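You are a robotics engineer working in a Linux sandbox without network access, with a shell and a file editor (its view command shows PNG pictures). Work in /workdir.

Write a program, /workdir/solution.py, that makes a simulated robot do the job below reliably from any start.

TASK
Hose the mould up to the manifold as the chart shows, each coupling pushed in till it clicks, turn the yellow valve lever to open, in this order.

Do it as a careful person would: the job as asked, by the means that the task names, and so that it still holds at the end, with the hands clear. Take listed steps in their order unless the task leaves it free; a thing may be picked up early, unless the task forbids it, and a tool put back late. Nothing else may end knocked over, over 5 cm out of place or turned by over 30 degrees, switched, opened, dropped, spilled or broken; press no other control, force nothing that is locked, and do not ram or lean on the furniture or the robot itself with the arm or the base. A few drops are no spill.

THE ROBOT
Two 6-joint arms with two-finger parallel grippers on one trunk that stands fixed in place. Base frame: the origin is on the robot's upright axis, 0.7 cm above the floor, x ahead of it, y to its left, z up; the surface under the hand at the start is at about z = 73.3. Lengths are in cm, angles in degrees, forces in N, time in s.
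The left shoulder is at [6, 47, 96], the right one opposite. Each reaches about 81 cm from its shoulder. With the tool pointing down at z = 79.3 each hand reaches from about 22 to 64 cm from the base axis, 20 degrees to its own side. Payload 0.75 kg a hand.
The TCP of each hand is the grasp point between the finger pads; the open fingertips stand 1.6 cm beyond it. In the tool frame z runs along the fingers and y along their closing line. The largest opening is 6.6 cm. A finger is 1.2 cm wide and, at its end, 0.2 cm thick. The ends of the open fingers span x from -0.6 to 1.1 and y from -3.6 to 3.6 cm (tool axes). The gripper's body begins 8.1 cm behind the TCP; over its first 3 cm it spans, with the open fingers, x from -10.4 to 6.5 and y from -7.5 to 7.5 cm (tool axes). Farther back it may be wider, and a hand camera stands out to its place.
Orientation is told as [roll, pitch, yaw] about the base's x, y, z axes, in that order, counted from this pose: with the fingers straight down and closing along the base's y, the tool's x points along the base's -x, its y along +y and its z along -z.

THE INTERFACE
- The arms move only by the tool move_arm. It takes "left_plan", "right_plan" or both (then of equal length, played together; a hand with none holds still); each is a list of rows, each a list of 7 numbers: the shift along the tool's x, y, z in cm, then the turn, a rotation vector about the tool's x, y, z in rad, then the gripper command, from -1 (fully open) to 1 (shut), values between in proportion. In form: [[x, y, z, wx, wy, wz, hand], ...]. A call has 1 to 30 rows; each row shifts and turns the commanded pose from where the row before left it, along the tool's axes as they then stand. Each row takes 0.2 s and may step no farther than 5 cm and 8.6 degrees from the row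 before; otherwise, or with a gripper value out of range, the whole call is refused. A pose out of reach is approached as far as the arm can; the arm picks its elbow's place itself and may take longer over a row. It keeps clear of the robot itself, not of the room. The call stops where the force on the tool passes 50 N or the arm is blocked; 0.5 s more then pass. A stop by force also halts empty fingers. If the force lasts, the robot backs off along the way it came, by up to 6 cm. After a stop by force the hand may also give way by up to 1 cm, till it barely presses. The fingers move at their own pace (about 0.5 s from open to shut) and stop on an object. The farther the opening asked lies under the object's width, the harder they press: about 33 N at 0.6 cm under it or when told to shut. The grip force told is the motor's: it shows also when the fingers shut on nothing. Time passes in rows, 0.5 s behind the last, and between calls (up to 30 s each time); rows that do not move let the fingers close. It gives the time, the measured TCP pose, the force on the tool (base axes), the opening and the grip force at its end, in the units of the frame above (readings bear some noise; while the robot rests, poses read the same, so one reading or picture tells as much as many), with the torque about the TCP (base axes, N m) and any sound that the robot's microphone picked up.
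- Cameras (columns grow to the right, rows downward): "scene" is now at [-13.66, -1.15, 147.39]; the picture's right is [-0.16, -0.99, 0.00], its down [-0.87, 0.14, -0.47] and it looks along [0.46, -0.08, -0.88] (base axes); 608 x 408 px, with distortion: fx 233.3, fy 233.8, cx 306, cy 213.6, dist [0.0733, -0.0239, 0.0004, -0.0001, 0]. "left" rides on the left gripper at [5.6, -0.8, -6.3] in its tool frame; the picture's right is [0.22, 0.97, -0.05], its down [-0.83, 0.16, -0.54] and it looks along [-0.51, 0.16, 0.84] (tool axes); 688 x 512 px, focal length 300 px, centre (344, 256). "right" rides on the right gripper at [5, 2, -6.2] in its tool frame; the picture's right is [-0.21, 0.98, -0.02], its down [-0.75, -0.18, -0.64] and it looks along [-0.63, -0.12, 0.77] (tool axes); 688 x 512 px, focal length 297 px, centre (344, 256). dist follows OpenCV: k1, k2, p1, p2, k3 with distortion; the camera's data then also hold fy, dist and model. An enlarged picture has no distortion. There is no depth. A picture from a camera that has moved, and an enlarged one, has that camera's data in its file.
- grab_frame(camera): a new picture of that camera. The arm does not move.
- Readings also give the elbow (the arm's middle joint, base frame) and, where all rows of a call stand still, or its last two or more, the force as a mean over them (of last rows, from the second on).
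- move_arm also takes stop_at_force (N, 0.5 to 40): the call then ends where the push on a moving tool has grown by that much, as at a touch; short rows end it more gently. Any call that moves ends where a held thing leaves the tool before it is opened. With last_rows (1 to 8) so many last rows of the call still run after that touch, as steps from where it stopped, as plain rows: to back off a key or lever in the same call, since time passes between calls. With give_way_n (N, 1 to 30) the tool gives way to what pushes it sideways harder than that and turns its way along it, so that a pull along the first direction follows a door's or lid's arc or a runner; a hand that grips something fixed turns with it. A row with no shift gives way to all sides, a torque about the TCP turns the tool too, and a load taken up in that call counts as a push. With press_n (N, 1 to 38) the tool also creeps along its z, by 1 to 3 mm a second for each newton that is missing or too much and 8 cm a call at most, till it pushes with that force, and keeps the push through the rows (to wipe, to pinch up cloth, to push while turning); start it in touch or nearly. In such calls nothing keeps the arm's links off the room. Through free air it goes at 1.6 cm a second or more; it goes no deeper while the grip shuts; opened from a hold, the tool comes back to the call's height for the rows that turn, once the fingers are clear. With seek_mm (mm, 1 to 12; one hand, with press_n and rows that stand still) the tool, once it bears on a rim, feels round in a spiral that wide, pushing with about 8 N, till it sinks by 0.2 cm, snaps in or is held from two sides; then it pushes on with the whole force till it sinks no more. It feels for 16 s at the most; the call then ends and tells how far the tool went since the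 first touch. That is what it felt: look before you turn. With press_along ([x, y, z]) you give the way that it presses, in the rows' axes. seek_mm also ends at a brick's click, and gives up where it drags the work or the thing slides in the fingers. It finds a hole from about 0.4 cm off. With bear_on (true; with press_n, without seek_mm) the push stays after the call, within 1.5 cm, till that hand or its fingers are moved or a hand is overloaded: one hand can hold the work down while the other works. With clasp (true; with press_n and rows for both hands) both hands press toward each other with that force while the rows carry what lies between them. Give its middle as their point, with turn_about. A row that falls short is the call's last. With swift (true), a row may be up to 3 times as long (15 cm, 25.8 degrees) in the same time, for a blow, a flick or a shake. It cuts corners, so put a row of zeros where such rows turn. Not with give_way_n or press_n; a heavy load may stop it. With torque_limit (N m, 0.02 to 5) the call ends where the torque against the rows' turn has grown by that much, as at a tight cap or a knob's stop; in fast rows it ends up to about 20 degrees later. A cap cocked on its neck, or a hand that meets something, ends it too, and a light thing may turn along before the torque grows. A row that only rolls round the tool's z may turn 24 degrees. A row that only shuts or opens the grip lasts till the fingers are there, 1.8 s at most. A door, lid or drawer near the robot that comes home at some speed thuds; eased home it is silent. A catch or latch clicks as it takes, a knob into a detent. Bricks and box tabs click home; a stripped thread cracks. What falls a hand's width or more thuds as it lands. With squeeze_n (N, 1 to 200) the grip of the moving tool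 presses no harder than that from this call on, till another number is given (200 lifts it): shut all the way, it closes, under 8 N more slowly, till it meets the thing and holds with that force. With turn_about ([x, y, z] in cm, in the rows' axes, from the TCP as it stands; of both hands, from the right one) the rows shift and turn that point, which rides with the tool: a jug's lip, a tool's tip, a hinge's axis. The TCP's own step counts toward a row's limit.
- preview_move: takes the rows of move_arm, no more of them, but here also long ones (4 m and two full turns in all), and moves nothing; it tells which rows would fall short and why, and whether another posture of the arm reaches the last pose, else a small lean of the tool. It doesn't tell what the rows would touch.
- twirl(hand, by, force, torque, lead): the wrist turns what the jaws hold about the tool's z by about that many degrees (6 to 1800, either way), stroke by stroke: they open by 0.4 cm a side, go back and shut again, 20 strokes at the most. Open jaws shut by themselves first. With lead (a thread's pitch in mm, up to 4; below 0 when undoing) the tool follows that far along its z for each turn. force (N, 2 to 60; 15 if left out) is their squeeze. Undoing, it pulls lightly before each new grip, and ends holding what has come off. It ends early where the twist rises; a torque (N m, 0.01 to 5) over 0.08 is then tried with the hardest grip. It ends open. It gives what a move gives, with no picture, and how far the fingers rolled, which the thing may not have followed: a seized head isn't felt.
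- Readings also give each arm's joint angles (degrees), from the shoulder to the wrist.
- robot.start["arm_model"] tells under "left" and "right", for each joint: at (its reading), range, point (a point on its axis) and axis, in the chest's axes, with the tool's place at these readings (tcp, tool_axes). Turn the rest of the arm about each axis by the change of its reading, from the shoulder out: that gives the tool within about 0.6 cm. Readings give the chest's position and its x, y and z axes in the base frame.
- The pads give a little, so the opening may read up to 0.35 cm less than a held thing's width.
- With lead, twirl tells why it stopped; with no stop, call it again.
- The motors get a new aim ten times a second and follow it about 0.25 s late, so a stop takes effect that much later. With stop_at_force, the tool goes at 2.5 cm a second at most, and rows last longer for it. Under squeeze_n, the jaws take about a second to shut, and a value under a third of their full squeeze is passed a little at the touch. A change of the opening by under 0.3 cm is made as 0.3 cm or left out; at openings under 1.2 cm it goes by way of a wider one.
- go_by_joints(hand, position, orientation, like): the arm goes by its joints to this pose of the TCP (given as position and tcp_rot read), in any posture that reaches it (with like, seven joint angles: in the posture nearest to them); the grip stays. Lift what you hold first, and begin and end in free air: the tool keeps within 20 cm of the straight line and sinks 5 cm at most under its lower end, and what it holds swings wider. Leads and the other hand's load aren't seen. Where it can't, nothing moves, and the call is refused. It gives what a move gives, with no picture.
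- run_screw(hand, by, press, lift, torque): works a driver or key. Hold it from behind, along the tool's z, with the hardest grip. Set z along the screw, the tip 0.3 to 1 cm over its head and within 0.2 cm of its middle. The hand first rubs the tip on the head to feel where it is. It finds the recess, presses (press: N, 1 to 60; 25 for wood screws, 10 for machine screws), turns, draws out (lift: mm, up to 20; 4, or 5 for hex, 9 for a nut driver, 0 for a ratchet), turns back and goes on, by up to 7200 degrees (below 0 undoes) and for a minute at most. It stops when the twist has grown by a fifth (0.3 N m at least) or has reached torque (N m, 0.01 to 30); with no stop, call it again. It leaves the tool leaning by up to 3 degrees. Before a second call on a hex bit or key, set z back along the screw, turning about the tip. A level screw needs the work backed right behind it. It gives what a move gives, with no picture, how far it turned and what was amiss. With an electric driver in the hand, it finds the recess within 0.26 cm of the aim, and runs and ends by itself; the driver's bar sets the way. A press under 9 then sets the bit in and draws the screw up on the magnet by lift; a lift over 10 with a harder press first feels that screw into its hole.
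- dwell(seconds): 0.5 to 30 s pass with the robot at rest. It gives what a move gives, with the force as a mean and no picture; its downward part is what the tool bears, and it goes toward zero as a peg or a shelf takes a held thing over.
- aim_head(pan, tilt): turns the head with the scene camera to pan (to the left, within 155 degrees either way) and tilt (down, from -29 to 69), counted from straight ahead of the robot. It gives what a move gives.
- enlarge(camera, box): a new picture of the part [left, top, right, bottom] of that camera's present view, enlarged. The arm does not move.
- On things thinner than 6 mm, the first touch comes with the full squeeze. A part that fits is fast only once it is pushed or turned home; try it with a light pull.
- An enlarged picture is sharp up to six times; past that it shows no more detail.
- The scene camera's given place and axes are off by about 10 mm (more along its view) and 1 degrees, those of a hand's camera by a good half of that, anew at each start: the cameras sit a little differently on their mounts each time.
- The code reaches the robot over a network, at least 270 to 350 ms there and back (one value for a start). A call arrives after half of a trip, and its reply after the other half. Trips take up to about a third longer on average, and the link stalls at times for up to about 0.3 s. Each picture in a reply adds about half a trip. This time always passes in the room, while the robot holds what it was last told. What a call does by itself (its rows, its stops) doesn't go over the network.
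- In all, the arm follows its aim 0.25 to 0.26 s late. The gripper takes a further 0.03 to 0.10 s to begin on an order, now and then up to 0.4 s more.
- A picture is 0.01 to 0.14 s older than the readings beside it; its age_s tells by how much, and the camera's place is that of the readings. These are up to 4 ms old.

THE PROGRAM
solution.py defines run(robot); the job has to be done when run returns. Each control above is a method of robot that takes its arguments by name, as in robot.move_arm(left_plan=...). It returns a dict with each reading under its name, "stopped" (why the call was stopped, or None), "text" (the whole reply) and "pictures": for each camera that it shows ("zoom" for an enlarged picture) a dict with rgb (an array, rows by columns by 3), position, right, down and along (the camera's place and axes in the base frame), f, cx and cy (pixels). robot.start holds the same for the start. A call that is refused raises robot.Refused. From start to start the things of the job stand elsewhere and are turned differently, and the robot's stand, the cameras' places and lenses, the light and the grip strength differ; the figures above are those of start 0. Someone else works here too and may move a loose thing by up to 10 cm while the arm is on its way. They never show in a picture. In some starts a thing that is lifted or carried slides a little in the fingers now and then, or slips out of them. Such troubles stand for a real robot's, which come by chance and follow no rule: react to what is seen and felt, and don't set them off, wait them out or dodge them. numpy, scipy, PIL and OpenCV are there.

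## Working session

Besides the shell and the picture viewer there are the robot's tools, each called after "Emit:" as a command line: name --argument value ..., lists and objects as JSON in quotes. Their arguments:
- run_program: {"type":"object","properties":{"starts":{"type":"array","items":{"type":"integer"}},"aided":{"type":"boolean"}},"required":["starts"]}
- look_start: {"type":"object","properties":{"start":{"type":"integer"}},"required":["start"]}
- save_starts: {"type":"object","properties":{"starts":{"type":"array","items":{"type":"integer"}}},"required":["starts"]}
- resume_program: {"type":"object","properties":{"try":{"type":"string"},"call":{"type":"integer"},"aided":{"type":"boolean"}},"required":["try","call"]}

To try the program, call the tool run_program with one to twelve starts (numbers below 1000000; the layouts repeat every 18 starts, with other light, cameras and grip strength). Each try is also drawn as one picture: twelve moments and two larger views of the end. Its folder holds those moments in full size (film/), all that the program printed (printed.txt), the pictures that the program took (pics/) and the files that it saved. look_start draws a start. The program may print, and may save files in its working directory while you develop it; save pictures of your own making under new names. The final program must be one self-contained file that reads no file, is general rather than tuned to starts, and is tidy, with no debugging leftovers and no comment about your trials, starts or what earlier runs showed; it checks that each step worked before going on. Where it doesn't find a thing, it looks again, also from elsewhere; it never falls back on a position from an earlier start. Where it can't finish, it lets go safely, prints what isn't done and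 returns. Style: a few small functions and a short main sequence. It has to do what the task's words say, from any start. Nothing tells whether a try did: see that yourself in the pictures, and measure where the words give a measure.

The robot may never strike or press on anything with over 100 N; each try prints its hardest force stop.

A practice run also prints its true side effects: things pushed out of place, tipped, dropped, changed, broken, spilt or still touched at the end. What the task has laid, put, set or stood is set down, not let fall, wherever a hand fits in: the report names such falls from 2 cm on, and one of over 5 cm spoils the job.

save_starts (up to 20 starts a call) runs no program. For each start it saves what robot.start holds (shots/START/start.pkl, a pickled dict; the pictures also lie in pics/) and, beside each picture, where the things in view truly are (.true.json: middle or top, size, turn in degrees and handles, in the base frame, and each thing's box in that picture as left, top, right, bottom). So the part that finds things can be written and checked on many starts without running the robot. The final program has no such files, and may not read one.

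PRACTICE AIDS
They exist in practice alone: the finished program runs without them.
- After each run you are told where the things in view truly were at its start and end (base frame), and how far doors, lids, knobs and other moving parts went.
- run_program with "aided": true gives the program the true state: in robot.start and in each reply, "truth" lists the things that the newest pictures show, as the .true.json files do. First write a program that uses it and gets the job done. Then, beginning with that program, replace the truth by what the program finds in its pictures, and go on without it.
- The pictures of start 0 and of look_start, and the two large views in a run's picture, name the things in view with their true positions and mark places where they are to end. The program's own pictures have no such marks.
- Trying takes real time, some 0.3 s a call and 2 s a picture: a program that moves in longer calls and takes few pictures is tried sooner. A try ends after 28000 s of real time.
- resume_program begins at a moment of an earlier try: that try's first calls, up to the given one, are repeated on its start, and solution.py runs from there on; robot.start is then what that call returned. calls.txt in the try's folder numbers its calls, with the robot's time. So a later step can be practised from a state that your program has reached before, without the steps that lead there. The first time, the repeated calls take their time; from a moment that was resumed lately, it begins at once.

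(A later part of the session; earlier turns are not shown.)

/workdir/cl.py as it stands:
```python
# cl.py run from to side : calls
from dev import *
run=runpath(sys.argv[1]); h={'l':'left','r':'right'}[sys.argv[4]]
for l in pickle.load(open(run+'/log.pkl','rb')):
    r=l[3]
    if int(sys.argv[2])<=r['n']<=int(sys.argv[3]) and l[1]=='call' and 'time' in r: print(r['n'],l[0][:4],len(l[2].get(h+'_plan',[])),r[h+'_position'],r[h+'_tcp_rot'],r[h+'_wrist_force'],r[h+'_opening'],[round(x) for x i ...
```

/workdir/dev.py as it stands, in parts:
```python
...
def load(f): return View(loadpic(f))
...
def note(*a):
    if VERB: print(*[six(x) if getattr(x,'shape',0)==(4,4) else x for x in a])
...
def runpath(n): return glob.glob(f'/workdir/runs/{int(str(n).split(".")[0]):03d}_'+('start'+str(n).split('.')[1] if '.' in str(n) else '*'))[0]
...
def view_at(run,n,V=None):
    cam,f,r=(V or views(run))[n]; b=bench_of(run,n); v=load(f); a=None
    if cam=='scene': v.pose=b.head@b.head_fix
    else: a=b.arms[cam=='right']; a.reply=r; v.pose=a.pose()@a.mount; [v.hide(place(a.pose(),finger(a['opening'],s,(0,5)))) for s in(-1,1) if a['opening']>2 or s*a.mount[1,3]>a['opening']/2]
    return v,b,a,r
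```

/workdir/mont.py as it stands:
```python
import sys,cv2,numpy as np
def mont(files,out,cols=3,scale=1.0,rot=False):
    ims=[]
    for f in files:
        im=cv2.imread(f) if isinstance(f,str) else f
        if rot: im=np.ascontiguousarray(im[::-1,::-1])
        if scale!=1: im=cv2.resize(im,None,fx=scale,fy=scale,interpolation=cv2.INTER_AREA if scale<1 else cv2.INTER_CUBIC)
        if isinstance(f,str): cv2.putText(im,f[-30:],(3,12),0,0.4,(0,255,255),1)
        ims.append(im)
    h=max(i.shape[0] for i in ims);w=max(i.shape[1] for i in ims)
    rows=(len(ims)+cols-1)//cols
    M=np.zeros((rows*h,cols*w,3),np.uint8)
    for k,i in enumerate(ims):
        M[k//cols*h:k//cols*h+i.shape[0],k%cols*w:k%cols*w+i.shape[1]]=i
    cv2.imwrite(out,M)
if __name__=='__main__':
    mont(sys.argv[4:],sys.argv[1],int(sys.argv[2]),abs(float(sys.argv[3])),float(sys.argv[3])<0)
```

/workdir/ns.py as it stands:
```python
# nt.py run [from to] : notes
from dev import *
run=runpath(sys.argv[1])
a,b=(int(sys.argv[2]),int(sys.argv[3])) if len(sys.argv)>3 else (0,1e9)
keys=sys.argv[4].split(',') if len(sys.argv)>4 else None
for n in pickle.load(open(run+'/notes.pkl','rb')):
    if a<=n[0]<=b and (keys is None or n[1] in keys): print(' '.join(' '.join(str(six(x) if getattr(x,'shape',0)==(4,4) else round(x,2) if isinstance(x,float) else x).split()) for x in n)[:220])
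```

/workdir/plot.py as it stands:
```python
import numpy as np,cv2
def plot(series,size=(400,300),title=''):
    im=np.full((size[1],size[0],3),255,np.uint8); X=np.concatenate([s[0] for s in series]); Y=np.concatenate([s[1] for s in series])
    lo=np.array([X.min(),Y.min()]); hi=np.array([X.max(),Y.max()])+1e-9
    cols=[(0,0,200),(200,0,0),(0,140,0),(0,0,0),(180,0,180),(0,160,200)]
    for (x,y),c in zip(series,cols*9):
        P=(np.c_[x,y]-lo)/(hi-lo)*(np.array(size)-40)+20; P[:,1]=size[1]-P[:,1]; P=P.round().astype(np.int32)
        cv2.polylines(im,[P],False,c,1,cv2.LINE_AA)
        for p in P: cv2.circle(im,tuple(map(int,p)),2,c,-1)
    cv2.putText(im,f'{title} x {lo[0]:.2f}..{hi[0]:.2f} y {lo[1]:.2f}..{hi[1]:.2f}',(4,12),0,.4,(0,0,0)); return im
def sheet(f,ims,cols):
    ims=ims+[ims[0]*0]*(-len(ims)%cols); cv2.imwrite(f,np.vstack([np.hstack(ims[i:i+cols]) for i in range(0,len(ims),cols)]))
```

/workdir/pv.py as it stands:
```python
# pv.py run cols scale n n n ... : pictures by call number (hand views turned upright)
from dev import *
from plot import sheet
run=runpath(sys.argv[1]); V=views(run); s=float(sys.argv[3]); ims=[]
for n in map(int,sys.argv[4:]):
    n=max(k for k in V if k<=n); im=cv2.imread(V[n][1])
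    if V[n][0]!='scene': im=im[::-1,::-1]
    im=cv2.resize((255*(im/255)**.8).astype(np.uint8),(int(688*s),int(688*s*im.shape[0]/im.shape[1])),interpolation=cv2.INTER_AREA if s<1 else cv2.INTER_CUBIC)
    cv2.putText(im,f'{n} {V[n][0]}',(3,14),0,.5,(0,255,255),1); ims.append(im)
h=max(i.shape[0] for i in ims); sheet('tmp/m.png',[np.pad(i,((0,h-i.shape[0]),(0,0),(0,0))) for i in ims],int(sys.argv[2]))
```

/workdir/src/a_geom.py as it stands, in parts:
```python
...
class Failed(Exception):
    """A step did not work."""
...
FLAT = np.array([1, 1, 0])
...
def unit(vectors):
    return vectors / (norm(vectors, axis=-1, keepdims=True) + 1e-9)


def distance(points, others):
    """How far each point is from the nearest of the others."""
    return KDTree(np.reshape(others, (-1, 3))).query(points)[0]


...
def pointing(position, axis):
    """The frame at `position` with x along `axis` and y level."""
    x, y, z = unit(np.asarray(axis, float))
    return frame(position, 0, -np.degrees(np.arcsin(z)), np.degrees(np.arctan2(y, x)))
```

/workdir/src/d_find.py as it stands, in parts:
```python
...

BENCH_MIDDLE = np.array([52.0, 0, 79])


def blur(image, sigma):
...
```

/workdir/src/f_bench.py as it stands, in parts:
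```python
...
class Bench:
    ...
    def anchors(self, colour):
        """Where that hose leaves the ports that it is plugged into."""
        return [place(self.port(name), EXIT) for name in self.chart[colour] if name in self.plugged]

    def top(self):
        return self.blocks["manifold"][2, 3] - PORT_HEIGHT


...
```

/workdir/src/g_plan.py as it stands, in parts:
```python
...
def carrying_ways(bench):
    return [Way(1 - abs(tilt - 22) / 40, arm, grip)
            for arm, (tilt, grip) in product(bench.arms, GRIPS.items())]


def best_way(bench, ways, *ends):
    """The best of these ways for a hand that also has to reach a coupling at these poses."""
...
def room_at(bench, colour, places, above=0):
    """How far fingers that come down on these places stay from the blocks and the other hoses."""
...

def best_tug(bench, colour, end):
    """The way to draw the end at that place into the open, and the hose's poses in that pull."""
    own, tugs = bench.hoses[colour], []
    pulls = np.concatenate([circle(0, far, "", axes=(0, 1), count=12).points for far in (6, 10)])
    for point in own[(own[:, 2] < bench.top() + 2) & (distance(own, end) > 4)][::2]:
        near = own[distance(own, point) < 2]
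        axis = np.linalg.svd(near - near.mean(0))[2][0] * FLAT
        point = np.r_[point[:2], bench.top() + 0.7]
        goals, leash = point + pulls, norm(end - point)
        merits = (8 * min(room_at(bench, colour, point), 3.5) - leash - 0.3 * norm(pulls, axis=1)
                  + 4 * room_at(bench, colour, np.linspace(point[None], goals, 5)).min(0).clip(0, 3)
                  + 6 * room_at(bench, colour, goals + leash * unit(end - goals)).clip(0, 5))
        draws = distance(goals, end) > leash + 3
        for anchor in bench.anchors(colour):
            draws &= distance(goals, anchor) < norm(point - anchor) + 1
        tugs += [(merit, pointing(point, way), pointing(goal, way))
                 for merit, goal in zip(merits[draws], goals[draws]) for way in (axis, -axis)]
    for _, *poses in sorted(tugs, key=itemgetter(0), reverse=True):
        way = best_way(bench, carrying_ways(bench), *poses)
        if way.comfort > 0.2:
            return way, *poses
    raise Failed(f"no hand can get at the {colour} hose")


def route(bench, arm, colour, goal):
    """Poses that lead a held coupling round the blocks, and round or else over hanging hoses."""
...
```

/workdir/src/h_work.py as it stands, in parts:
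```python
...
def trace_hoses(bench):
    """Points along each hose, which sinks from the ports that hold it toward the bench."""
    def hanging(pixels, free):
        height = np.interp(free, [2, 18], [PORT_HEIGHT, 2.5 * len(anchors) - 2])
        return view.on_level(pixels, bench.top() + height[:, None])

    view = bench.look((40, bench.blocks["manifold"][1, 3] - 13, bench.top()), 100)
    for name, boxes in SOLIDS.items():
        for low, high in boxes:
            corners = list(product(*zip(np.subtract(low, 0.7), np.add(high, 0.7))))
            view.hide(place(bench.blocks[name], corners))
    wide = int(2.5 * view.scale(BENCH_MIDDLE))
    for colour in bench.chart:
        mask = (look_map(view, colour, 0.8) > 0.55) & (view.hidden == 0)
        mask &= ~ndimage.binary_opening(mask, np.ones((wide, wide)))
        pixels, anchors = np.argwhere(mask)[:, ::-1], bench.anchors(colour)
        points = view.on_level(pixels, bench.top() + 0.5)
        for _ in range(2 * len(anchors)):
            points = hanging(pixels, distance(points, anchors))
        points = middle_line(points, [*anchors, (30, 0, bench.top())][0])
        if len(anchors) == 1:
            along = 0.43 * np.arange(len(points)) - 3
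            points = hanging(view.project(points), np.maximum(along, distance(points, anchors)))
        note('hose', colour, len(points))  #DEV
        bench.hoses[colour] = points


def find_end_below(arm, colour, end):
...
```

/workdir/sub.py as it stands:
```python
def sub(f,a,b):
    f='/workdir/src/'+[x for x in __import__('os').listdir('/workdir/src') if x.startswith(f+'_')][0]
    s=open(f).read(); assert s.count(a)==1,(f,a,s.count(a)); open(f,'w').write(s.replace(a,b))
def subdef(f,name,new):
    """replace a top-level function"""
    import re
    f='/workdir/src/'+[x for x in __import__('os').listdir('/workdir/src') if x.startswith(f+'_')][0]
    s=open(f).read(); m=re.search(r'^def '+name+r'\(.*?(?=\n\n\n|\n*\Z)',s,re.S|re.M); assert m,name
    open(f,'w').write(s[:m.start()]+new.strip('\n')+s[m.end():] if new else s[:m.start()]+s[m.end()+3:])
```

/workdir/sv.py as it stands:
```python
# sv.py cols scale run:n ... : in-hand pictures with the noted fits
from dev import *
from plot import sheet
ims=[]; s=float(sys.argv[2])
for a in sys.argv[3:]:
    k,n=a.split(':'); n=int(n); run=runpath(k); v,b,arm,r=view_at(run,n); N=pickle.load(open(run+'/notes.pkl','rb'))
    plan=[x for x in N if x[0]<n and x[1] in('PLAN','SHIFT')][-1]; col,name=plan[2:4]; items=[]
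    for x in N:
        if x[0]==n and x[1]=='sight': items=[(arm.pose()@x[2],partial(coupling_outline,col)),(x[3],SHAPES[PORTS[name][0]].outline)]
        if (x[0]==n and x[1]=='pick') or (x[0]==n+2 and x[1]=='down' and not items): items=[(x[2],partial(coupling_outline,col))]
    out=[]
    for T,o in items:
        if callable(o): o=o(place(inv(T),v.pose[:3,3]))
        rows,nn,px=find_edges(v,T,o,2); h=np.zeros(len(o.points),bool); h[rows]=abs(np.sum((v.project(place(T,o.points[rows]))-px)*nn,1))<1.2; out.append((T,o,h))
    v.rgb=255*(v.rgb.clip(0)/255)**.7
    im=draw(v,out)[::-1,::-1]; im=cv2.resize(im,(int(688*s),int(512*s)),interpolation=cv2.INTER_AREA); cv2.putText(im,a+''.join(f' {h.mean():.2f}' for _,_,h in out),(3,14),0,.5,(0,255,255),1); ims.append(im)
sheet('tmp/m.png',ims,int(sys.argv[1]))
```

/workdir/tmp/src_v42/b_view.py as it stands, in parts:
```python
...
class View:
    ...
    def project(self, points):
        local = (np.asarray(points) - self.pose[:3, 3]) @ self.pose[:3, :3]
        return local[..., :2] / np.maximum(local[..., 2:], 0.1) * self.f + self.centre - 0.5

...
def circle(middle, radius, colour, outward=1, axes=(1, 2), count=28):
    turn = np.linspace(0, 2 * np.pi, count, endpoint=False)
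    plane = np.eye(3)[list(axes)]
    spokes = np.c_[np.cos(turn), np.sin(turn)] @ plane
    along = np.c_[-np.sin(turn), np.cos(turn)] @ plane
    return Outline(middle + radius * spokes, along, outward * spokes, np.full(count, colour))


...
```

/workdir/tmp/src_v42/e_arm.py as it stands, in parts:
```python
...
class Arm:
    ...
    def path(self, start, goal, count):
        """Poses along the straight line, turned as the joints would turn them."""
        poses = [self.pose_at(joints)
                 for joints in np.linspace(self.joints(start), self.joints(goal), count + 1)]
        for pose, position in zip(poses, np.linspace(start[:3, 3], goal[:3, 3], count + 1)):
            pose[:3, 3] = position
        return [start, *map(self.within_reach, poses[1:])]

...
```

View /workdir/runs/051_start54/film.png

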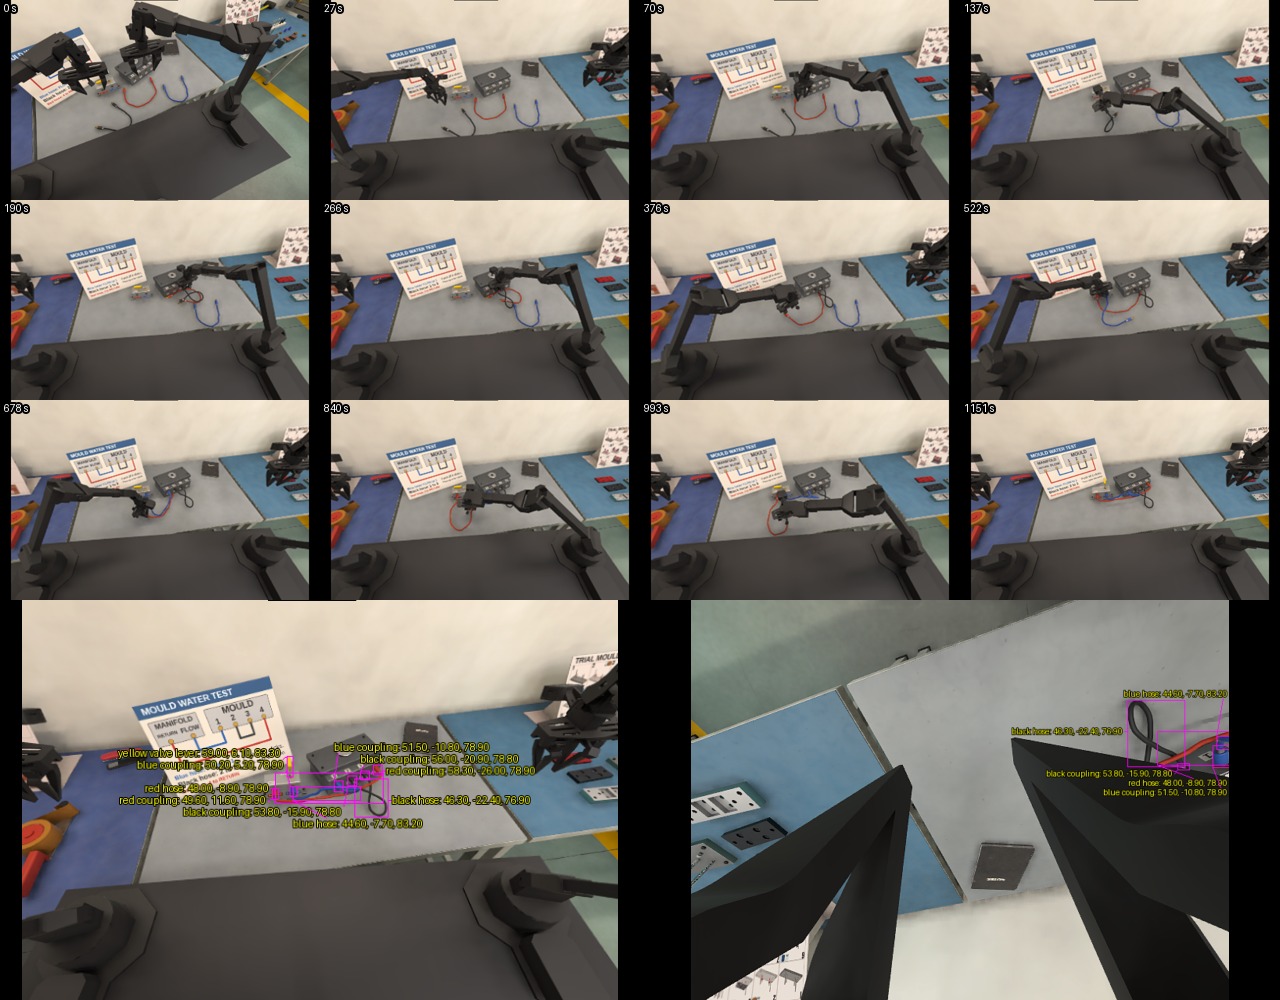

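```bash
cd /workdir && rm -f tmp/m.png; python pv.py 51.54 4 0.55 225 246 280 313 327 341 358 383 414 436 472 494
```

```text
(no output)
```

View /workdir/tmp/m.png

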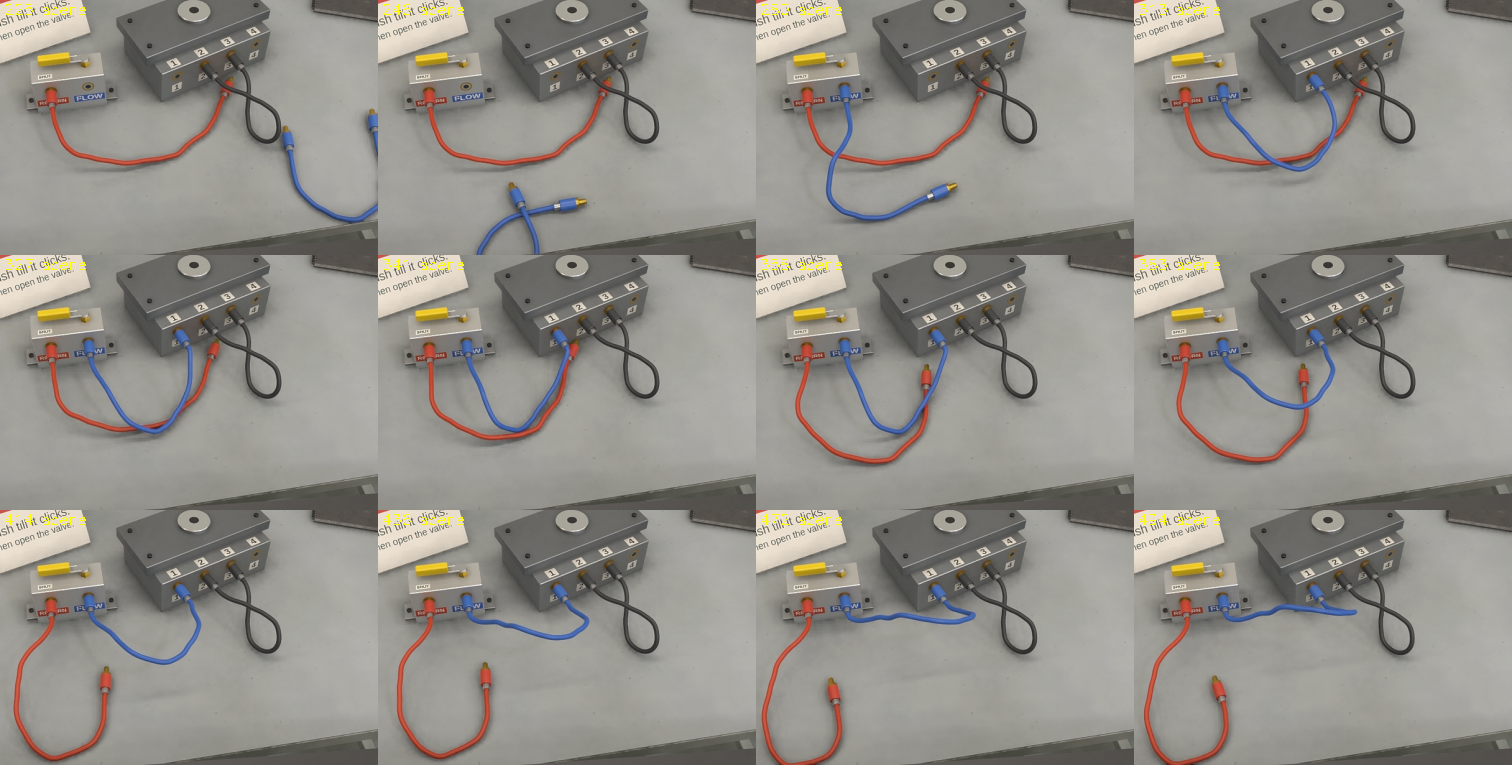

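```bash
cd /workdir && python ns.py 51.54 410 532 STOP,route,laid | cut -c1-120; python cl.py 51.54 424 424 r;  python cl.py 51.54 446 446 r; python cl.py 51.54 482 482 r; python cl.py 51.54 368 378 r; ls runs/051_start54/film; cat > t36.py <<'E'
from dev import *
for run in sorted(glob.glob('runs/05[01]_*')):
    if not os.path.exists(run+'/notes.pkl'): continue
    N=pickle.load(open(run+'/notes.pkl','rb')); cur=None
    for n in N:
        if n[1]=='PLAN': cur=n[3]
        if n[1]=='SHIFT': cur=None
        if n[1]=='route' and cur=='4': print(run[5:],n[0],*[x.round() for x in n[2:5]],round(n[5])); cur=None
E
python t36.py
```

```text
423 route [36.45 3.42 85.16] [ 45.38 -11.87 85.16] [ 54.31 -27.15 85.16] 46.6
424 STOP ['stopped in row 25 (right hand): the arm was blocked; the commanded pose is now the measured one']
425 route [ 48.54 -17.89 82.96] [ 36.75 -10.18 82.96] [36.97 3.53 82.96] 20.12
428 laid [ 0.43 -0.17 0.54 -0.52 -0.31 -0.07] [-8.4, -16.4, 2.3]
445 route [37.32 3.16 85.16] [ 45.81 -12. 85.16] [ 54.31 -27.15 85.16] 46.6
446 STOP ['stopped in row 25 (right hand): the arm was blocked; the commanded pose is now the measured one']
447 route [ 49.71 -19.57 82.96] [31.74 -8.2 82.96] [37.76 3.17 82.96] 36.0
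450 laid [ 0.65 0.08 0.86 0.25 -0.5 -0.45] [-1.6, -2.7, 6.0]
481 route [34.76 7.98 85.16] [44.54 -9.7 85.16] [ 54.31 -27.39 85.16] 46.6
482 STOP ['stopped in row 28 (right hand): the arm was blocked; the commanded pose is now the measured one']
483 route [ 49.55 -20.22 82.96] [30.32 -0.09 82.96] [35.08 8.04 82.96] 40.25
486 laid [ 1. -0.44 0.78 -0.21 -0.63 -0.55] [-4.7, -11.1, 8.6]
503 route [35.07 6.8 85.16] [ 44.69 -10.29 85.16] [ 54.31 -27.39 85.16] 46.6
424 move 28 [48.3, -18.57, 83.04] [14.7, -15.3, 27.4] [-9.4, -1.4, -0.8] 1.64 [28, 31, 0, 93, 22, 42, -16] stopped in row 25 (right hand): the arm was blocked; the com
446 move 28 [49.46, -20.22, 82.66] [14.6, -16.7, 28.0] [-3.2, 1.6, -1.9] 1.67 [26, 32, 0, 93, 23, 41, -20] stopped in row 25 (right hand): the arm was blocked; the com
482 move 30 [49.24, -20.62, 82.23] [28.7, -19.9, 20.6] [-3.5, 1.5, -2.7] 1.67 [20, 32, 0, 98, 48, 40, -40] stopped in row 28 (right hand): the arm was blocked; the com
368 move 26 [49.09, -14.96, 85.15] [13.3, -10.5, 21.2] [-13.2, -4.8, 0.1] 1.64 [33, 35, 0, 80, 14, 53, 3] stopped in row 19 (right hand): the arm was blocked; the com
369 move 2 [49.19, -14.97, 85.16] [13.2, -10.5, 21.2] [-9.5, -3.1, 1.2] 1.64 [32, 35, 0, 80, 14, 53, 3] 
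370 move 19 [47.46, -9.56, 79.82] [-1.1, -24.3, -8.9] [1.5, 2.6, 4.6] 1.64 [50, 45, 0, 75, -28, 51, 74] 
371 move 5 [47.41, -9.62, 77.65] [-1.4, -24.2, -8.8] [-2.7, -1.3, 4.9] 1.64 [50, 47, 0, 75, -28, 49, 76] 
372 move 5 [46.29, -8.87, 76.37] [-1.1, -23.9, -8.4] [1.4, 2.9, 4.3] 1.64 [51, 48, 0, 76, -29, 48, 77] 
373 move 1 [46.14, -8.66, 76.37] [-1.1, -24.0, -8.2] [-4.0, -4.6, 1.6] 4.06 [51, 48, 0, 76, -29, 48, 78] 
374 move 8 [46.47, -9.32, 79.75] [-0.5, -25.1, -9.1] [11.3, 13.0, -8.4] 4.06 [51, 44, 0, 78, -29, 50, 77] 
375 move 8 [45.71, -9.97, 81.9] [-5.3, -22.6, -7.5] [3.1, 5.2, 2.2] 4.06 [51, 43, 0, 75, -26, 58, 73] stopped in row 6 (right hand): the force on the tool passed 
376 move 1 [45.66, -9.9, 81.9] [-5.2, -22.7, -7.7] [-0.3, -1.1, 0.7] 5.05 [51, 43, 0, 75, -26, 58, 73] 
377 move 9 [45.78, -8.14, 81.91] [1.8, -25.5, -9.5] [9.6, 13.0, -7.0] 5.05 [52, 41, 0, 78, -28, 50, 77] 
378 move 7 [45.33, -8.06, 93.67] [1.1, -25.2, -9.4] [1.3, 1.6, -6.8] 4.96 [52, 33, 0, 70, -24, 66, 69] 
00_0s.png
01_27s.png
02_70s.png
03_137s.png
04_190s.png
05_266s.png
06_376s.png
07_522s.png
08_678s.png
09_840s.png
10_993s.png
11_1151s.png
050_start36 334 [ 31. -13.  85.] [ 43. -20.  85.] [ 54. -27.  85.] 47
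050_start37 324 [34. -8. 85.] [ 41. -15.  85.] [ 48. -22.  85.] 47
050_start38 269 [ 28. -17.  84.] [ 36. -25.  84.] [ 44. -32.  84.] 40
050_start40 288 [ 36. -10.  89.] [ 53. -18.  89.] [ 46. -33.  89.] 40
050_start41 319 [30. -4. 86.] [ 43. -15.  86.] [ 57. -26.  86.] 47
050_start43 245 [ 42. -26.  85.] [ 51. -31.  85.] [ 59. -35.  85.] 47
050_start48 345 [28. -9. 84.] [ 35. -17.  84.] [ 42. -25.  84.] 40
050_start49 319 [ 31. -14.  89.] [ 49. -25.  89.] [ 43. -37.  89.] 39
050_start50 385 [33.  8. 86.] [36. -7. 86.] [ 40. -22.  86.] 47
050_start52 302 [31. -0. 86.] [ 37. -12.  86.] [ 43. -24.  86.] 47
051_start39 313 [40.  3. 85.] [42. -8. 85.] [ 45. -20.  85.] 47
051_start44 663 [41. -9. 83.] [43. -8. 83.] [45. -7. 83.] 0
051_start45 249 [ 31. -12.  87.] [ 41. -23.  87.] [ 52. -33.  87.] 47
051_start48 395 [30. -7. 84.] [ 36. -16.  84.] [ 42. -25.  84.] 40
051_start53 404 [ 46. -18.  86.] [ 46. -16.  86.] [ 45. -13.  86.] 7
051_start54 367 [46. -8. 88.] [ 56. -11.  88.] [ 54. -27.  88.] 30
051_start54 423 [36.  3. 85.] [ 45. -12.  85.] [ 54. -27.  85.] 47
051_start54 445 [37.  3. 85.] [ 46. -12.  85.] [ 54. -27.  85.] 47
051_start54 481 [35.  8. 85.] [ 45. -10.  85.] [ 54. -27.  85.] 47
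051_start54 503 [35.  7. 85.] [ 45. -10.  85.] [ 54. -27.  85.] 47
051_start55 383 [29. -8. 83.] [ 38. -15.  83.] [ 48. -23.  83.] 40
051_start56 268 [ 27. -14.  84.] [ 36. -23.  84.] [ 44. -32.  84.] 40
```

```bash
cd /workdir && rm -f tmp/m.png; python pv.py 51.48 4 0.55 54 162 196 242 256 270 284 297 311 337 386 437; cat t33.py
```

```text
# t33.py run n colour : replay trace + best tug on the picture of call n
from dev import *
run=runpath(sys.argv[1]); v,b,_,r=view_at(run,int(sys.argv[2])); c=sys.argv[3]; VERB=True
import dev; dev.VERB=True
b.look=lambda *a:v; trace_hoses(b)
own=b.hoses[c]; print((own[::4]-[0,0,b.top()]).round(1).tolist())
w,h,g=best_tug(b,c,own[-1]); print(w.arm.side,w.comfort,six(h),six(g))
```

View /workdir/tmp/m.png

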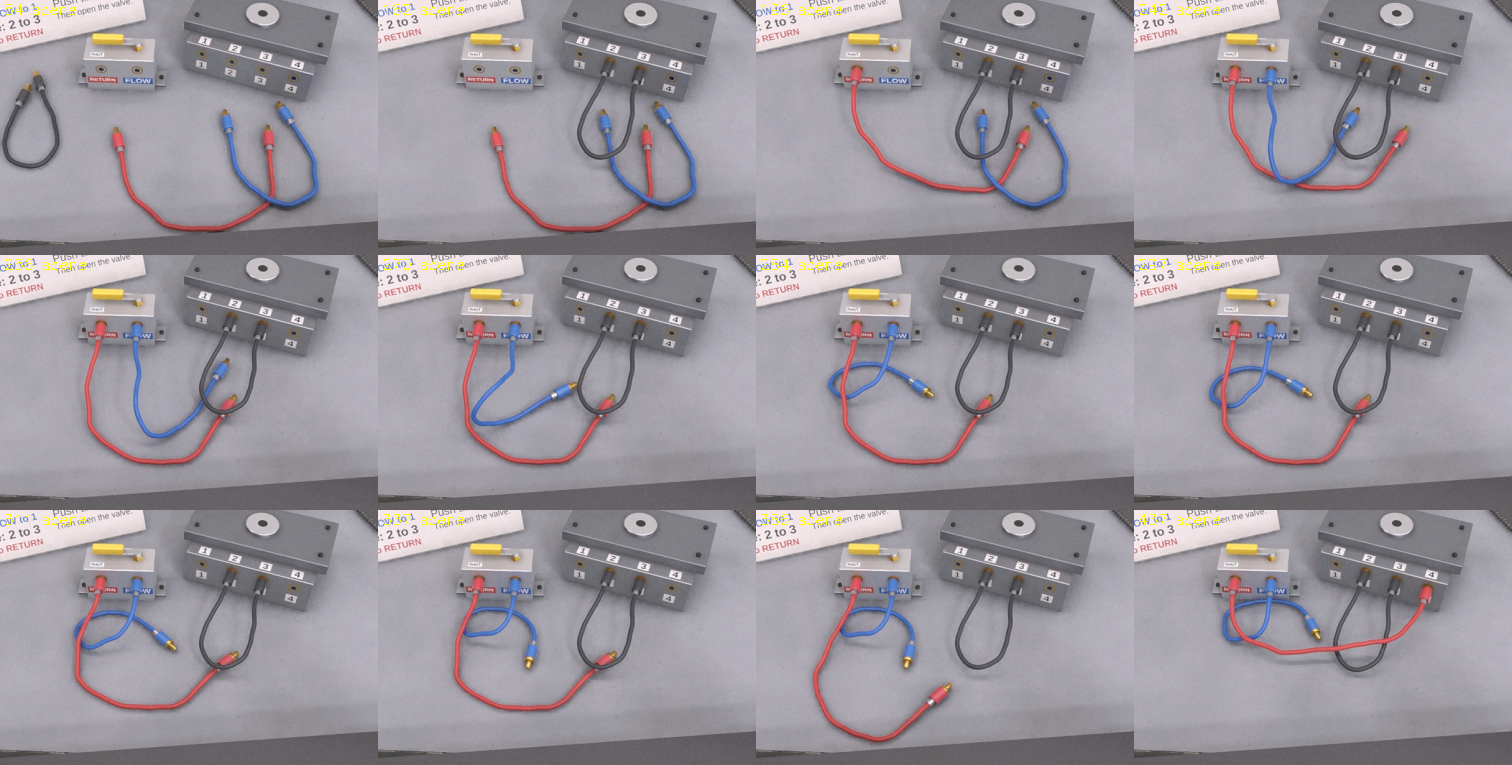

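```bash
cd /workdir && cat sub.py && cp -r src tmp/src_v51 && cat > tmp/ed.py <<'E'
from sub import *
subdef('src/g_plan.py','best_tug','''def best_tug(bench, colour, end):
    """The way to draw the end at that place into the open, and the hose's poses in that pull."""
    own, tugs = bench.hoses[colour], []
    pulls = np.concatenate([circle(0, far, "", axes=(0, 1), count=18).points for far in (6, 9, 12)])
    for i in np.flatnonzero((own[:, 2] < bench.top() + 2) & (distance(own, end) > 4))[::2]:
        near = own[distance(own, own[i]) < 2]
        axis = np.linalg.svd(near - near.mean(0))[2][0] * FLAT
        point = np.r_[own[i, :2], bench.top() + 0.7]
        goals, leash = point + pulls, norm(end - point)
        trails, drawn = unit(end - goals), distance(goals, end) - leash
        merits = (8 * min(room_at(bench, colour, point), 3) - 1.5 * leash
                  + 4 * room_at(bench, colour, np.linspace(point[None], goals, 5), 1.5).min(0).clip(0, 3)
                  + 6 * np.minimum(room_at(bench, colour, goals + leash * trails, 1.5), 5)
                  + 30 * np.minimum(trails[:, 0], 0.7) + drawn - 1.3 * norm(pulls, axis=1))
        draws = drawn > 3
        for anchor in bench.anchors(colour):
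            draws &= distance(goals, anchor) < max(norm(point - anchor) + 1, 0.85 * SPACING * i - 3)
        tugs += [(merit, pointing(point, way), pointing(goal, way))
                 for merit, goal in zip(merits[draws], goals[draws]) for way in (axis, -axis)]
    for _, *poses in sorted(tugs, key=itemgetter(0), reverse=True):
        way = best_way(bench, carrying_ways(bench), *poses)
        if way.comfort > 0.2:
            return way, *poses
    raise Failed(f"no hand can get at the {colour} hose")
''')
sub('src/d_find.py','''BENCH_MIDDLE = np.array([52.0, 0, 79])
''','''BENCH_MIDDLE = np.array([52.0, 0, 79])
SPACING = 0.43  # of the points along a traced hose
''')
sub('src/h_work.py','''along = 0.43 * np.arange''','''along = SPACING * np.arange''')
sub('src/h_work.py','''        note('hose', colour, len(points))  #DEV
''','''        note('hose', colour, len(points))  #DEV
        if len(anchors) == 2:
            points = np.linspace(points, points[::-1], 8)[:4].reshape(-1, 3)
''')
E
PYTHONPATH=. python tmp/ed.py; cat > t37.py <<'E'
# replay tugs: t37.py run:n ...
from dev import *
from plot import sheet
import time
ims=[]
for a in sys.argv[1:]:
    k,n=a.split(':'); run=runpath(k); N=pickle.load(open(run+'/notes.pkl','rb'))
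    s=[x for x in N if x[1]=='SHIFT' and x[0]>=int(n)][0]; n=max(x[0] for x in N if x[1]=='hose' and x[0]<=s[0])
    v,b,_,r=view_at(run,n); b.look=lambda *a:v; trace_hoses(b); c,end=s[2],s[6]
    t=time.time(); w,h,g=best_tug(b,c,end[:3,3]); t=time.time()-t
    im=np.clip(v.rgb[...,::-1],0,255).astype(np.uint8).copy(); P=lambda T:tuple(int(x) for x in v.project(T[:3,3]))
    for p in v.project(b.hoses[c])[::2]: cv2.circle(im,tuple(int(x) for x in p),1,(255,255,255),-1)
    cv2.arrowedLine(im,P(s[7]),P(s[8]),(255,0,255),1); cv2.arrowedLine(im,P(h),P(g),(0,255,0),2); cv2.circle(im,P(end),6,(0,255,255),1)
    im=cv2.getRectSubPix(im,(300,230),tuple(map(float,v.project((b.hoses[c].mean(0)+end[:3,3])/2))))
    cv2.putText(im,f'{a} {w.arm.side[0]} {t:.1f}s',(3,14),0,.5,(0,255,255),1); ims.append(im)
sheet('tmp/m.png',ims,5)
E
python - <<'E' > tmp/tugs.txt
from dev import *
for run in sorted(glob.glob('runs/05[01]_*')):
    N=pickle.load(open(run+'/notes.pkl','rb'))
    print(*[f"{int(run[5:8])}.{run.split('start')[1]}:{x[0]}" for x in N if x[1]=='SHIFT' and x[3]=='TUG' and '44' not in run],end=' ')
E
cat tmp/tugs.txt; rm -f tmp/m.png; python t37.py $(cat tmp/tugs.txt | tr -s ' ' | cut -d' ' -f1-26)
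```

```text
def sub(f,a,b):
    f='/workdir/src/'+[x for x in __import__('os').listdir('/workdir/src') if x.startswith(f+'_')][0]
    s=open(f).read(); assert s.count(a)==1,(f,a,s.count(a)); open(f,'w').write(s.replace(a,b))
def subdef(f,name,new):
    """replace a top-level function"""
    import re
    f='/workdir/src/'+[x for x in __import__('os').listdir('/workdir/src') if x.startswith(f+'_')][0]
    s=open(f).read(); m=re.search(r'^def '+name+r'\(.*?(?=\n\n\n|\n*\Z)',s,re.S|re.M); assert m,name
    open(f,'w').write(s[:m.start()]+new.strip('\n')+s[m.end():] if new else s[:m.start()]+s[m.end()+3:])
50.36:121 50.36:138 50.36:297 50.36:311 50.37:287 50.37:301 50.38:246  50.40:237 50.40:251 50.40:265 50.41:107 50.41:221 50.41:268 50.41:282 50.41:296   50.48:230 50.48:305 50.48:322 50.49:209 50.49:282 50.49:296 50.50:230 50.50:244 50.50:258 50.50:309 50.50:324 50.50:342 50.52:128 50.52:248 50.52:265 50.52:279 51.39:256      51.48:242 51.48:256 51.48:270 51.48:284 51.48:297 51.48:372 51.48:422  51.53:188 51.54:154 51.54:313 51.54:327 51.54:344 51.54:383 51.54:400 51.54:458 51.55:360 51.56:245 Traceback (most recent call last):
  File "/workdir/tmp/ed.py", line 2, in <module>
    subdef('src/g_plan.py','best_tug','''def best_tug(bench, colour, end):
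    ~~~~~~^^^^^^^^^^^^^^^^^^^^^^^^^^^^^^^^^^^^^^^^^^^^^^^^^^^^^^^^^^^^^^^^
        """The way to draw the end at that place into the open, and the hose's poses in that pull."""
        ^^^^^^^^^^^^^^^^^^^^^^^^^^^^^^^^^^^^^^^^^^^^^^^^^^^^^^^^^^^^^^^^^^^^^^^^^^^^^^^^^^^^^^^^^^^^^
    ...<21 lines>...
        raise Failed(f"no hand can get at the {colour} hose")
        ^^^^^^^^^^^^^^^^^^^^^^^^^^^^^^^^^^^^^^^^^^^^^^^^^^^^^
    ''')
    ^^^^
  File "/workdir/sub.py", line 7, in subdef
    f='/workdir/src/'+[x for x in __import__('os').listdir('/workdir/src') if x.startswith(f+'_')][0]
                      ~~~~~~~~~~~~~~~~~~~~~~~~~~~~~~~~~~~~~~~~~~~~~~~~~~~~~~~~~~~~~~~~~~~~~~~~~~~~^^^
IndexError: list index out of range
Traceback (most recent call last):
  File "/workdir/t37.py", line 8, in <module>
    s=[x for x in N if x[1]=='SHIFT' and x[0]>=int(n)][0]; n=max(x[0] for x in N if x[1]=='hose' and x[0]<=s[0])
                                                             ~~~^^^^^^^^^^^^^^^^^^^^^^^^^^^^^^^^^^^^^^^^^^^^^^^^
ValueError: max() iterable argument is empty
```

View /workdir/tmp/m.png

```text
The path /workdir/tmp/m.png does not exist. Please provide a valid path.
```

```bash
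cd /workdir && sed -i -E "s#'src/([a-z])_[a-z]+\.py'#'\1'#" tmp/ed.py && PYTHONPATH=. python tmp/ed.py; sed -i "s/n=max(x\[0\] for x in N if x\[1\]=='hose' and x\[0\]<=s\[0\])/n=max(x[0] for x in N if x[1]=='SNAP' and x[0]<=s[0])+3/" t37.py; rm -f tmp/m.png; python t37.py 50.36:121 50.36:297 50.37:287 50.38:246 50.40:237 50.41:107 50.41:221 50.41:268 50.48:230 50.49:209 50.49:282 50.50:230 50.50:309 50.52:128 50.52:248 51.48:242 51.53:188 51.54:154 51.54:313 51.54:383
```

```text
(no output)
```

View /workdir/tmp/m.png

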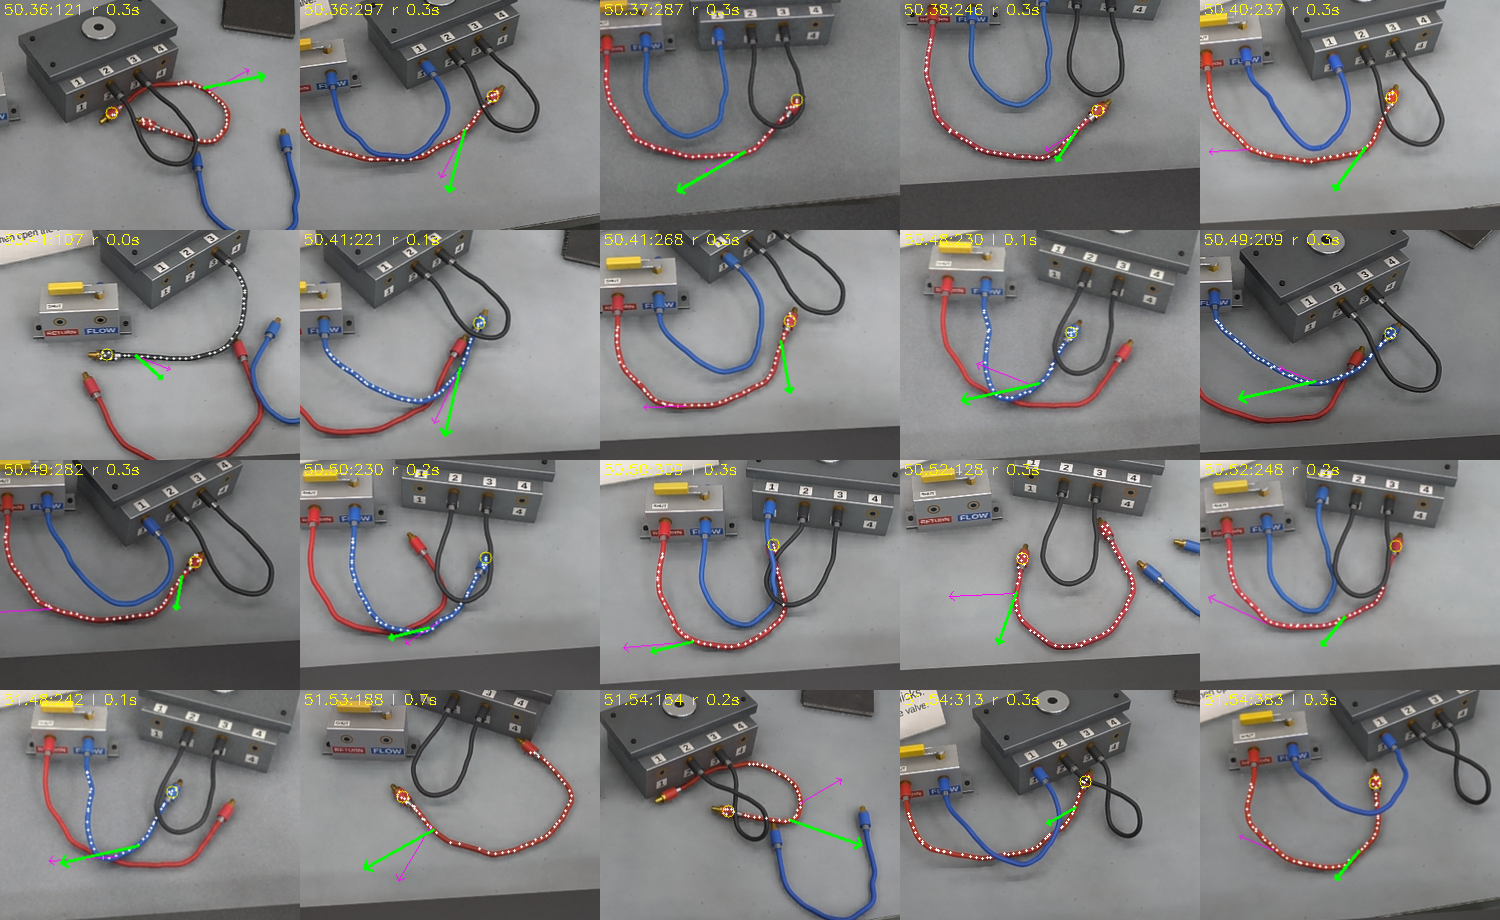

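```bash
cd /workdir && cat > tmp/ed.py <<'E'
from sub import *
sub('g','goals, 5), 1.5).min(0)','goals, 5)).min(0)')
sub('g','leash * trails, 1.5), 5)','leash * trails), 5)')
E
PYTHONPATH=. python tmp/ed.py; python ns.py 51.53 105 122 ends,SHIFT,pick,down,refit; python ns.py 51.48 333 350 ends,pick,down,refit;  python ns.py 51.54 53 78 PLAN,down,refit,sight,route,opening,run; python ns.py 51.39 104 130 PLAN,down,refit,sight,route,opening,run;  python su.py 51.51
```

```text
109 ends black [37.52 18.9 74.52 -0.03 0.8 92.28] ([37.5, 19.0, 75.3], 92.0, 90) ([52.1, -11.6, 80.0], -27.0, 90)
109 SHIFT black 2 left [-0.4 0. -0.85 0. 28. 0. ] [37.52 18.9 74.52 -0.03 0.8 92.28] [ 43.5 -3. 75.56 0. 0. -20. ]
111 refit 0.9
111 pick [36.87 18.78 75.19 -0.01 1.75 92.81]
113 refit 0.92
113 pick [36.91 18.68 75.35 -0.02 0.91 92.7 ]
115 refit 0.92
117 down [36.9 18.65 75.4 -0.02 0.94 92.76] [ 0.12 -0.16 1.05 -0.01 0.02 0.01] [2.0, -3.4, 1.9]
337 ends blue [ 38.6 -2.8 75.25 0.09 -8.48 166.79] ([37.6, -2.8, 75.8], 166.0, 88) ([49.2, -0.7, 80.5], -6.0, 90)
339 refit 0.72
339 pick [ 37.99 -2.74 75.7 0.17 4.47 164.41]
341 refit 0.89
341 pick [ 38.12 -2.69 75.84 0.21 3.79 164.92]
343 refit 0.92
345 down [ 38.12 -2.71 75.88 0.22 4.04 165.09] [-0.19 -0.51 1.42 -0.02 0.01 -0. ] [0.2, 1.2, 3.6]
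59 PLAN black 3 right 0.23 [-0.4 0. -0.85 0. 28. 0. ] (False, np.False_, np.False_, np.float64(34.04004904560808))
61 refit 0.87
63 refit 0.89
65 refit 0.89
67 down [39.88 8.19 74.15 -0.11 0.28 32.14] [-0.02 -0.1 0.03 0. -0. -0. ] [-8.6, -16.1, 5.6]
68 opening 1.64
68 route [39.95 8.08 77.11] [42.76 -6.75 77.11] [ 51.58 -21.58 82.91] 6.53
70 refit 0.28
71 route [ 51.21 -21.85 77.11] [42.66 -6.81 77.11] [40.11 8.23 82.91] 6.53
108 PLAN black 2 right 0.38 [-0.4 0. -0.85 0. 28. 0. ] (False, np.False_, np.False_, np.float64(22.02583342792007))
110 refit 0.9
112 refit 0.92
114 refit 0.93
116 down [30.04 9.86 74.38 -0.5 12.24 90.93] [-0.18 0.02 -0.09 -0. 0. -0. ] [-8.2, -17.1, 4.1]
117 opening 1.65
117 route [30.02 9.93 82.78] [36.25 0.62 82.78] [42.49 -8.7 82.78] 0.0
119 refit 0.36
119 sight [-0.11 -0.06 -0.9 -0.11 23.42 -0.26] [ 49.12 -10.75 78.99 0.11 0.22 11.67] 139
121 run -1 [-1.54 -0.22 -0.93 -6.57 0.71 0.05] [-7.7, -10.7, 1.7]
122 refit 0.27
123 route [43.79 -9.12 82.78] [37.16 0.49 82.78] [30.54 10.09 82.78] 0.0
051_start51 @42 shift black l t22 | @64 3 r0.2 t10 F20 | @100 2 r0.7 t28 FAIL is not where it was seen | @126 2 r0.5 t10 F24 | @160 shift red r t28 | @180 RET l1.0 t16 F28 | @215 shift blue r t22 | @235 FLO l1.0 t16 h26 F24 | @274 1 r1.0 t16 F28
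```

```bash
cd /workdir && rm -f tmp/m.png; python sv.py 3 0.7 51.54:70 51.39:119 51.39:122 51.53:115 51.48:343 51.39:146; python cl.py 51.53 110 119 l; python cl.py 51.48 338 347 r
```

```text
110 move 22 [38.08, 12.68, 83.96] [-3.7, -26.1, 97.7] [0.2, -0.2, 3.3] 5.04 [54, 46, 0, 65, -16, 91, 153] 
112 move 9 [36.93, 15.96, 79.55] [-2.5, -26.4, 97.6] [8.7, -13.2, -5.3] 5.04 [52, 44, 0, 78, -15, 80, 154] 
114 move 4 [37.22, 16.74, 78.66] [-3.7, -25.0, 98.3] [8.2, -12.1, -5.9] 5.04 [51, 44, 0, 81, -16, 76, 155] 
116 move 1 [37.22, 16.74, 78.66] [-3.7, -25.0, 98.3] [7.6, -9.8, -4.5] 3.34 [51, 44, 0, 81, -16, 76, 155] 
117 move 6 [37.42, 17.58, 77.17] [-4.6, -24.0, 98.5] [2.0, -3.4, 1.9] 3.34 [50, 44, 0, 84, -17, 72, 156] 
118 move 3 [37.55, 17.52, 77.88] [-4.6, -24.9, 98.9] [-6.2, 8.2, 2.6] 3.34 [51, 44, 0, 82, -17, 74, 156] 
119 move 1 [37.54, 17.51, 77.89] [-4.5, -24.9, 98.7] [-2.8, 4.9, 0.6] 4.04 [51, 44, 0, 82, -17, 74, 156] 
338 move 30 [41.9, -4.4, 84.12] [2.1, -19.1, 165.9] [-15.6, -13.9, 1.0] 4.96 [45, 63, 0, 29, 15, 100, -121] 
340 move 11 [37.7, -3.63, 79.93] [2.8, -6.6, 164.0] [14.1, 15.9, -5.3] 4.96 [52, 52, 0, 58, 5, 75, -114] 
342 move 3 [37.86, -2.76, 79.94] [0.7, -5.7, 164.7] [2.2, 2.2, -2.7] 4.96 [52, 52, 0, 58, 5, 73, -114] 
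344 move 1 [37.85, -2.74, 79.94] [0.7, -5.8, 164.7] [-0.4, -1.6, -2.2] 3.28 [52, 52, 0, 58, 5, 73, -114] 
345 move 7 [38.08, -2.32, 78.17] [-0.6, -5.2, 165.0] [0.2, 1.2, 3.6] 3.28 [52, 53, 0, 58, 5, 70, -114] 
346 move 3 [37.81, -2.61, 78.15] [0.3, -5.7, 165.3] [0.7, -0.1, -1.4] 3.28 [52, 53, 0, 58, 5, 71, -115] 
347 move 1 [37.78, -2.65, 78.16] [0.4, -5.7, 165.3] [-1.2, -1.3, -0.9] 3.97 [52, 53, 0, 58, 5, 71, -115] Traceback (most recent call last):
  File "/workdir/sv.py", line 6, in <module>
    k,n=a.split(':'); n=int(n); run=runpath(k); v,b,arm,r=view_at(run,n); N=pickle.load(open(run+'/notes.pkl','rb'))
                                                          ~~~~~~~^^^^^^^
  File "/workdir/dev.py", line 44, in view_at
    cam,f,r=(V or views(run))[n]; b=bench_of(run,n); v=load(f); a=None
            ~~~~~~~~~~~~~~~~~^^^
KeyError: 146
```

View /workdir/tmp/m.png

```text
The path /workdir/tmp/m.png does not exist. Please provide a valid path.
```

```bash
cd /workdir && rm -f tmp/m.png; python ns.py 51.39 130 164 refit,sight | head -8; python ns.py 51.51 100 126 refit,sight; python sv.py 3 0.7 51.54:70 51.39:119 51.39:122
```

```text
136 refit 0.9
138 refit 0.94
140 refit 0.94
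145 refit 0.31
145 sight [-0.12 -0.01 -0.57 0.02 28.39 0.05] [ 49.12 -10.74 78.99 0.12 0.12 11.7 ] 134
148 refit 0.33
148 sight [ 0.18 -0.06 -1.05 0.09 21.1 0.21] [ 49.11 -10.74 78.97 0.15 0.09 11.73] 119
151 refit 0.38
106 refit 0.85
108 refit 0.83
110 refit 0.81
115 refit 0.31
115 sight [-0.71 -0.01 -0.69 -0.62 27.17 -1.34] [ 57.55 -15.57 79.28 -0.03 -0.22 57.92] 187
118 refit 0.29
```

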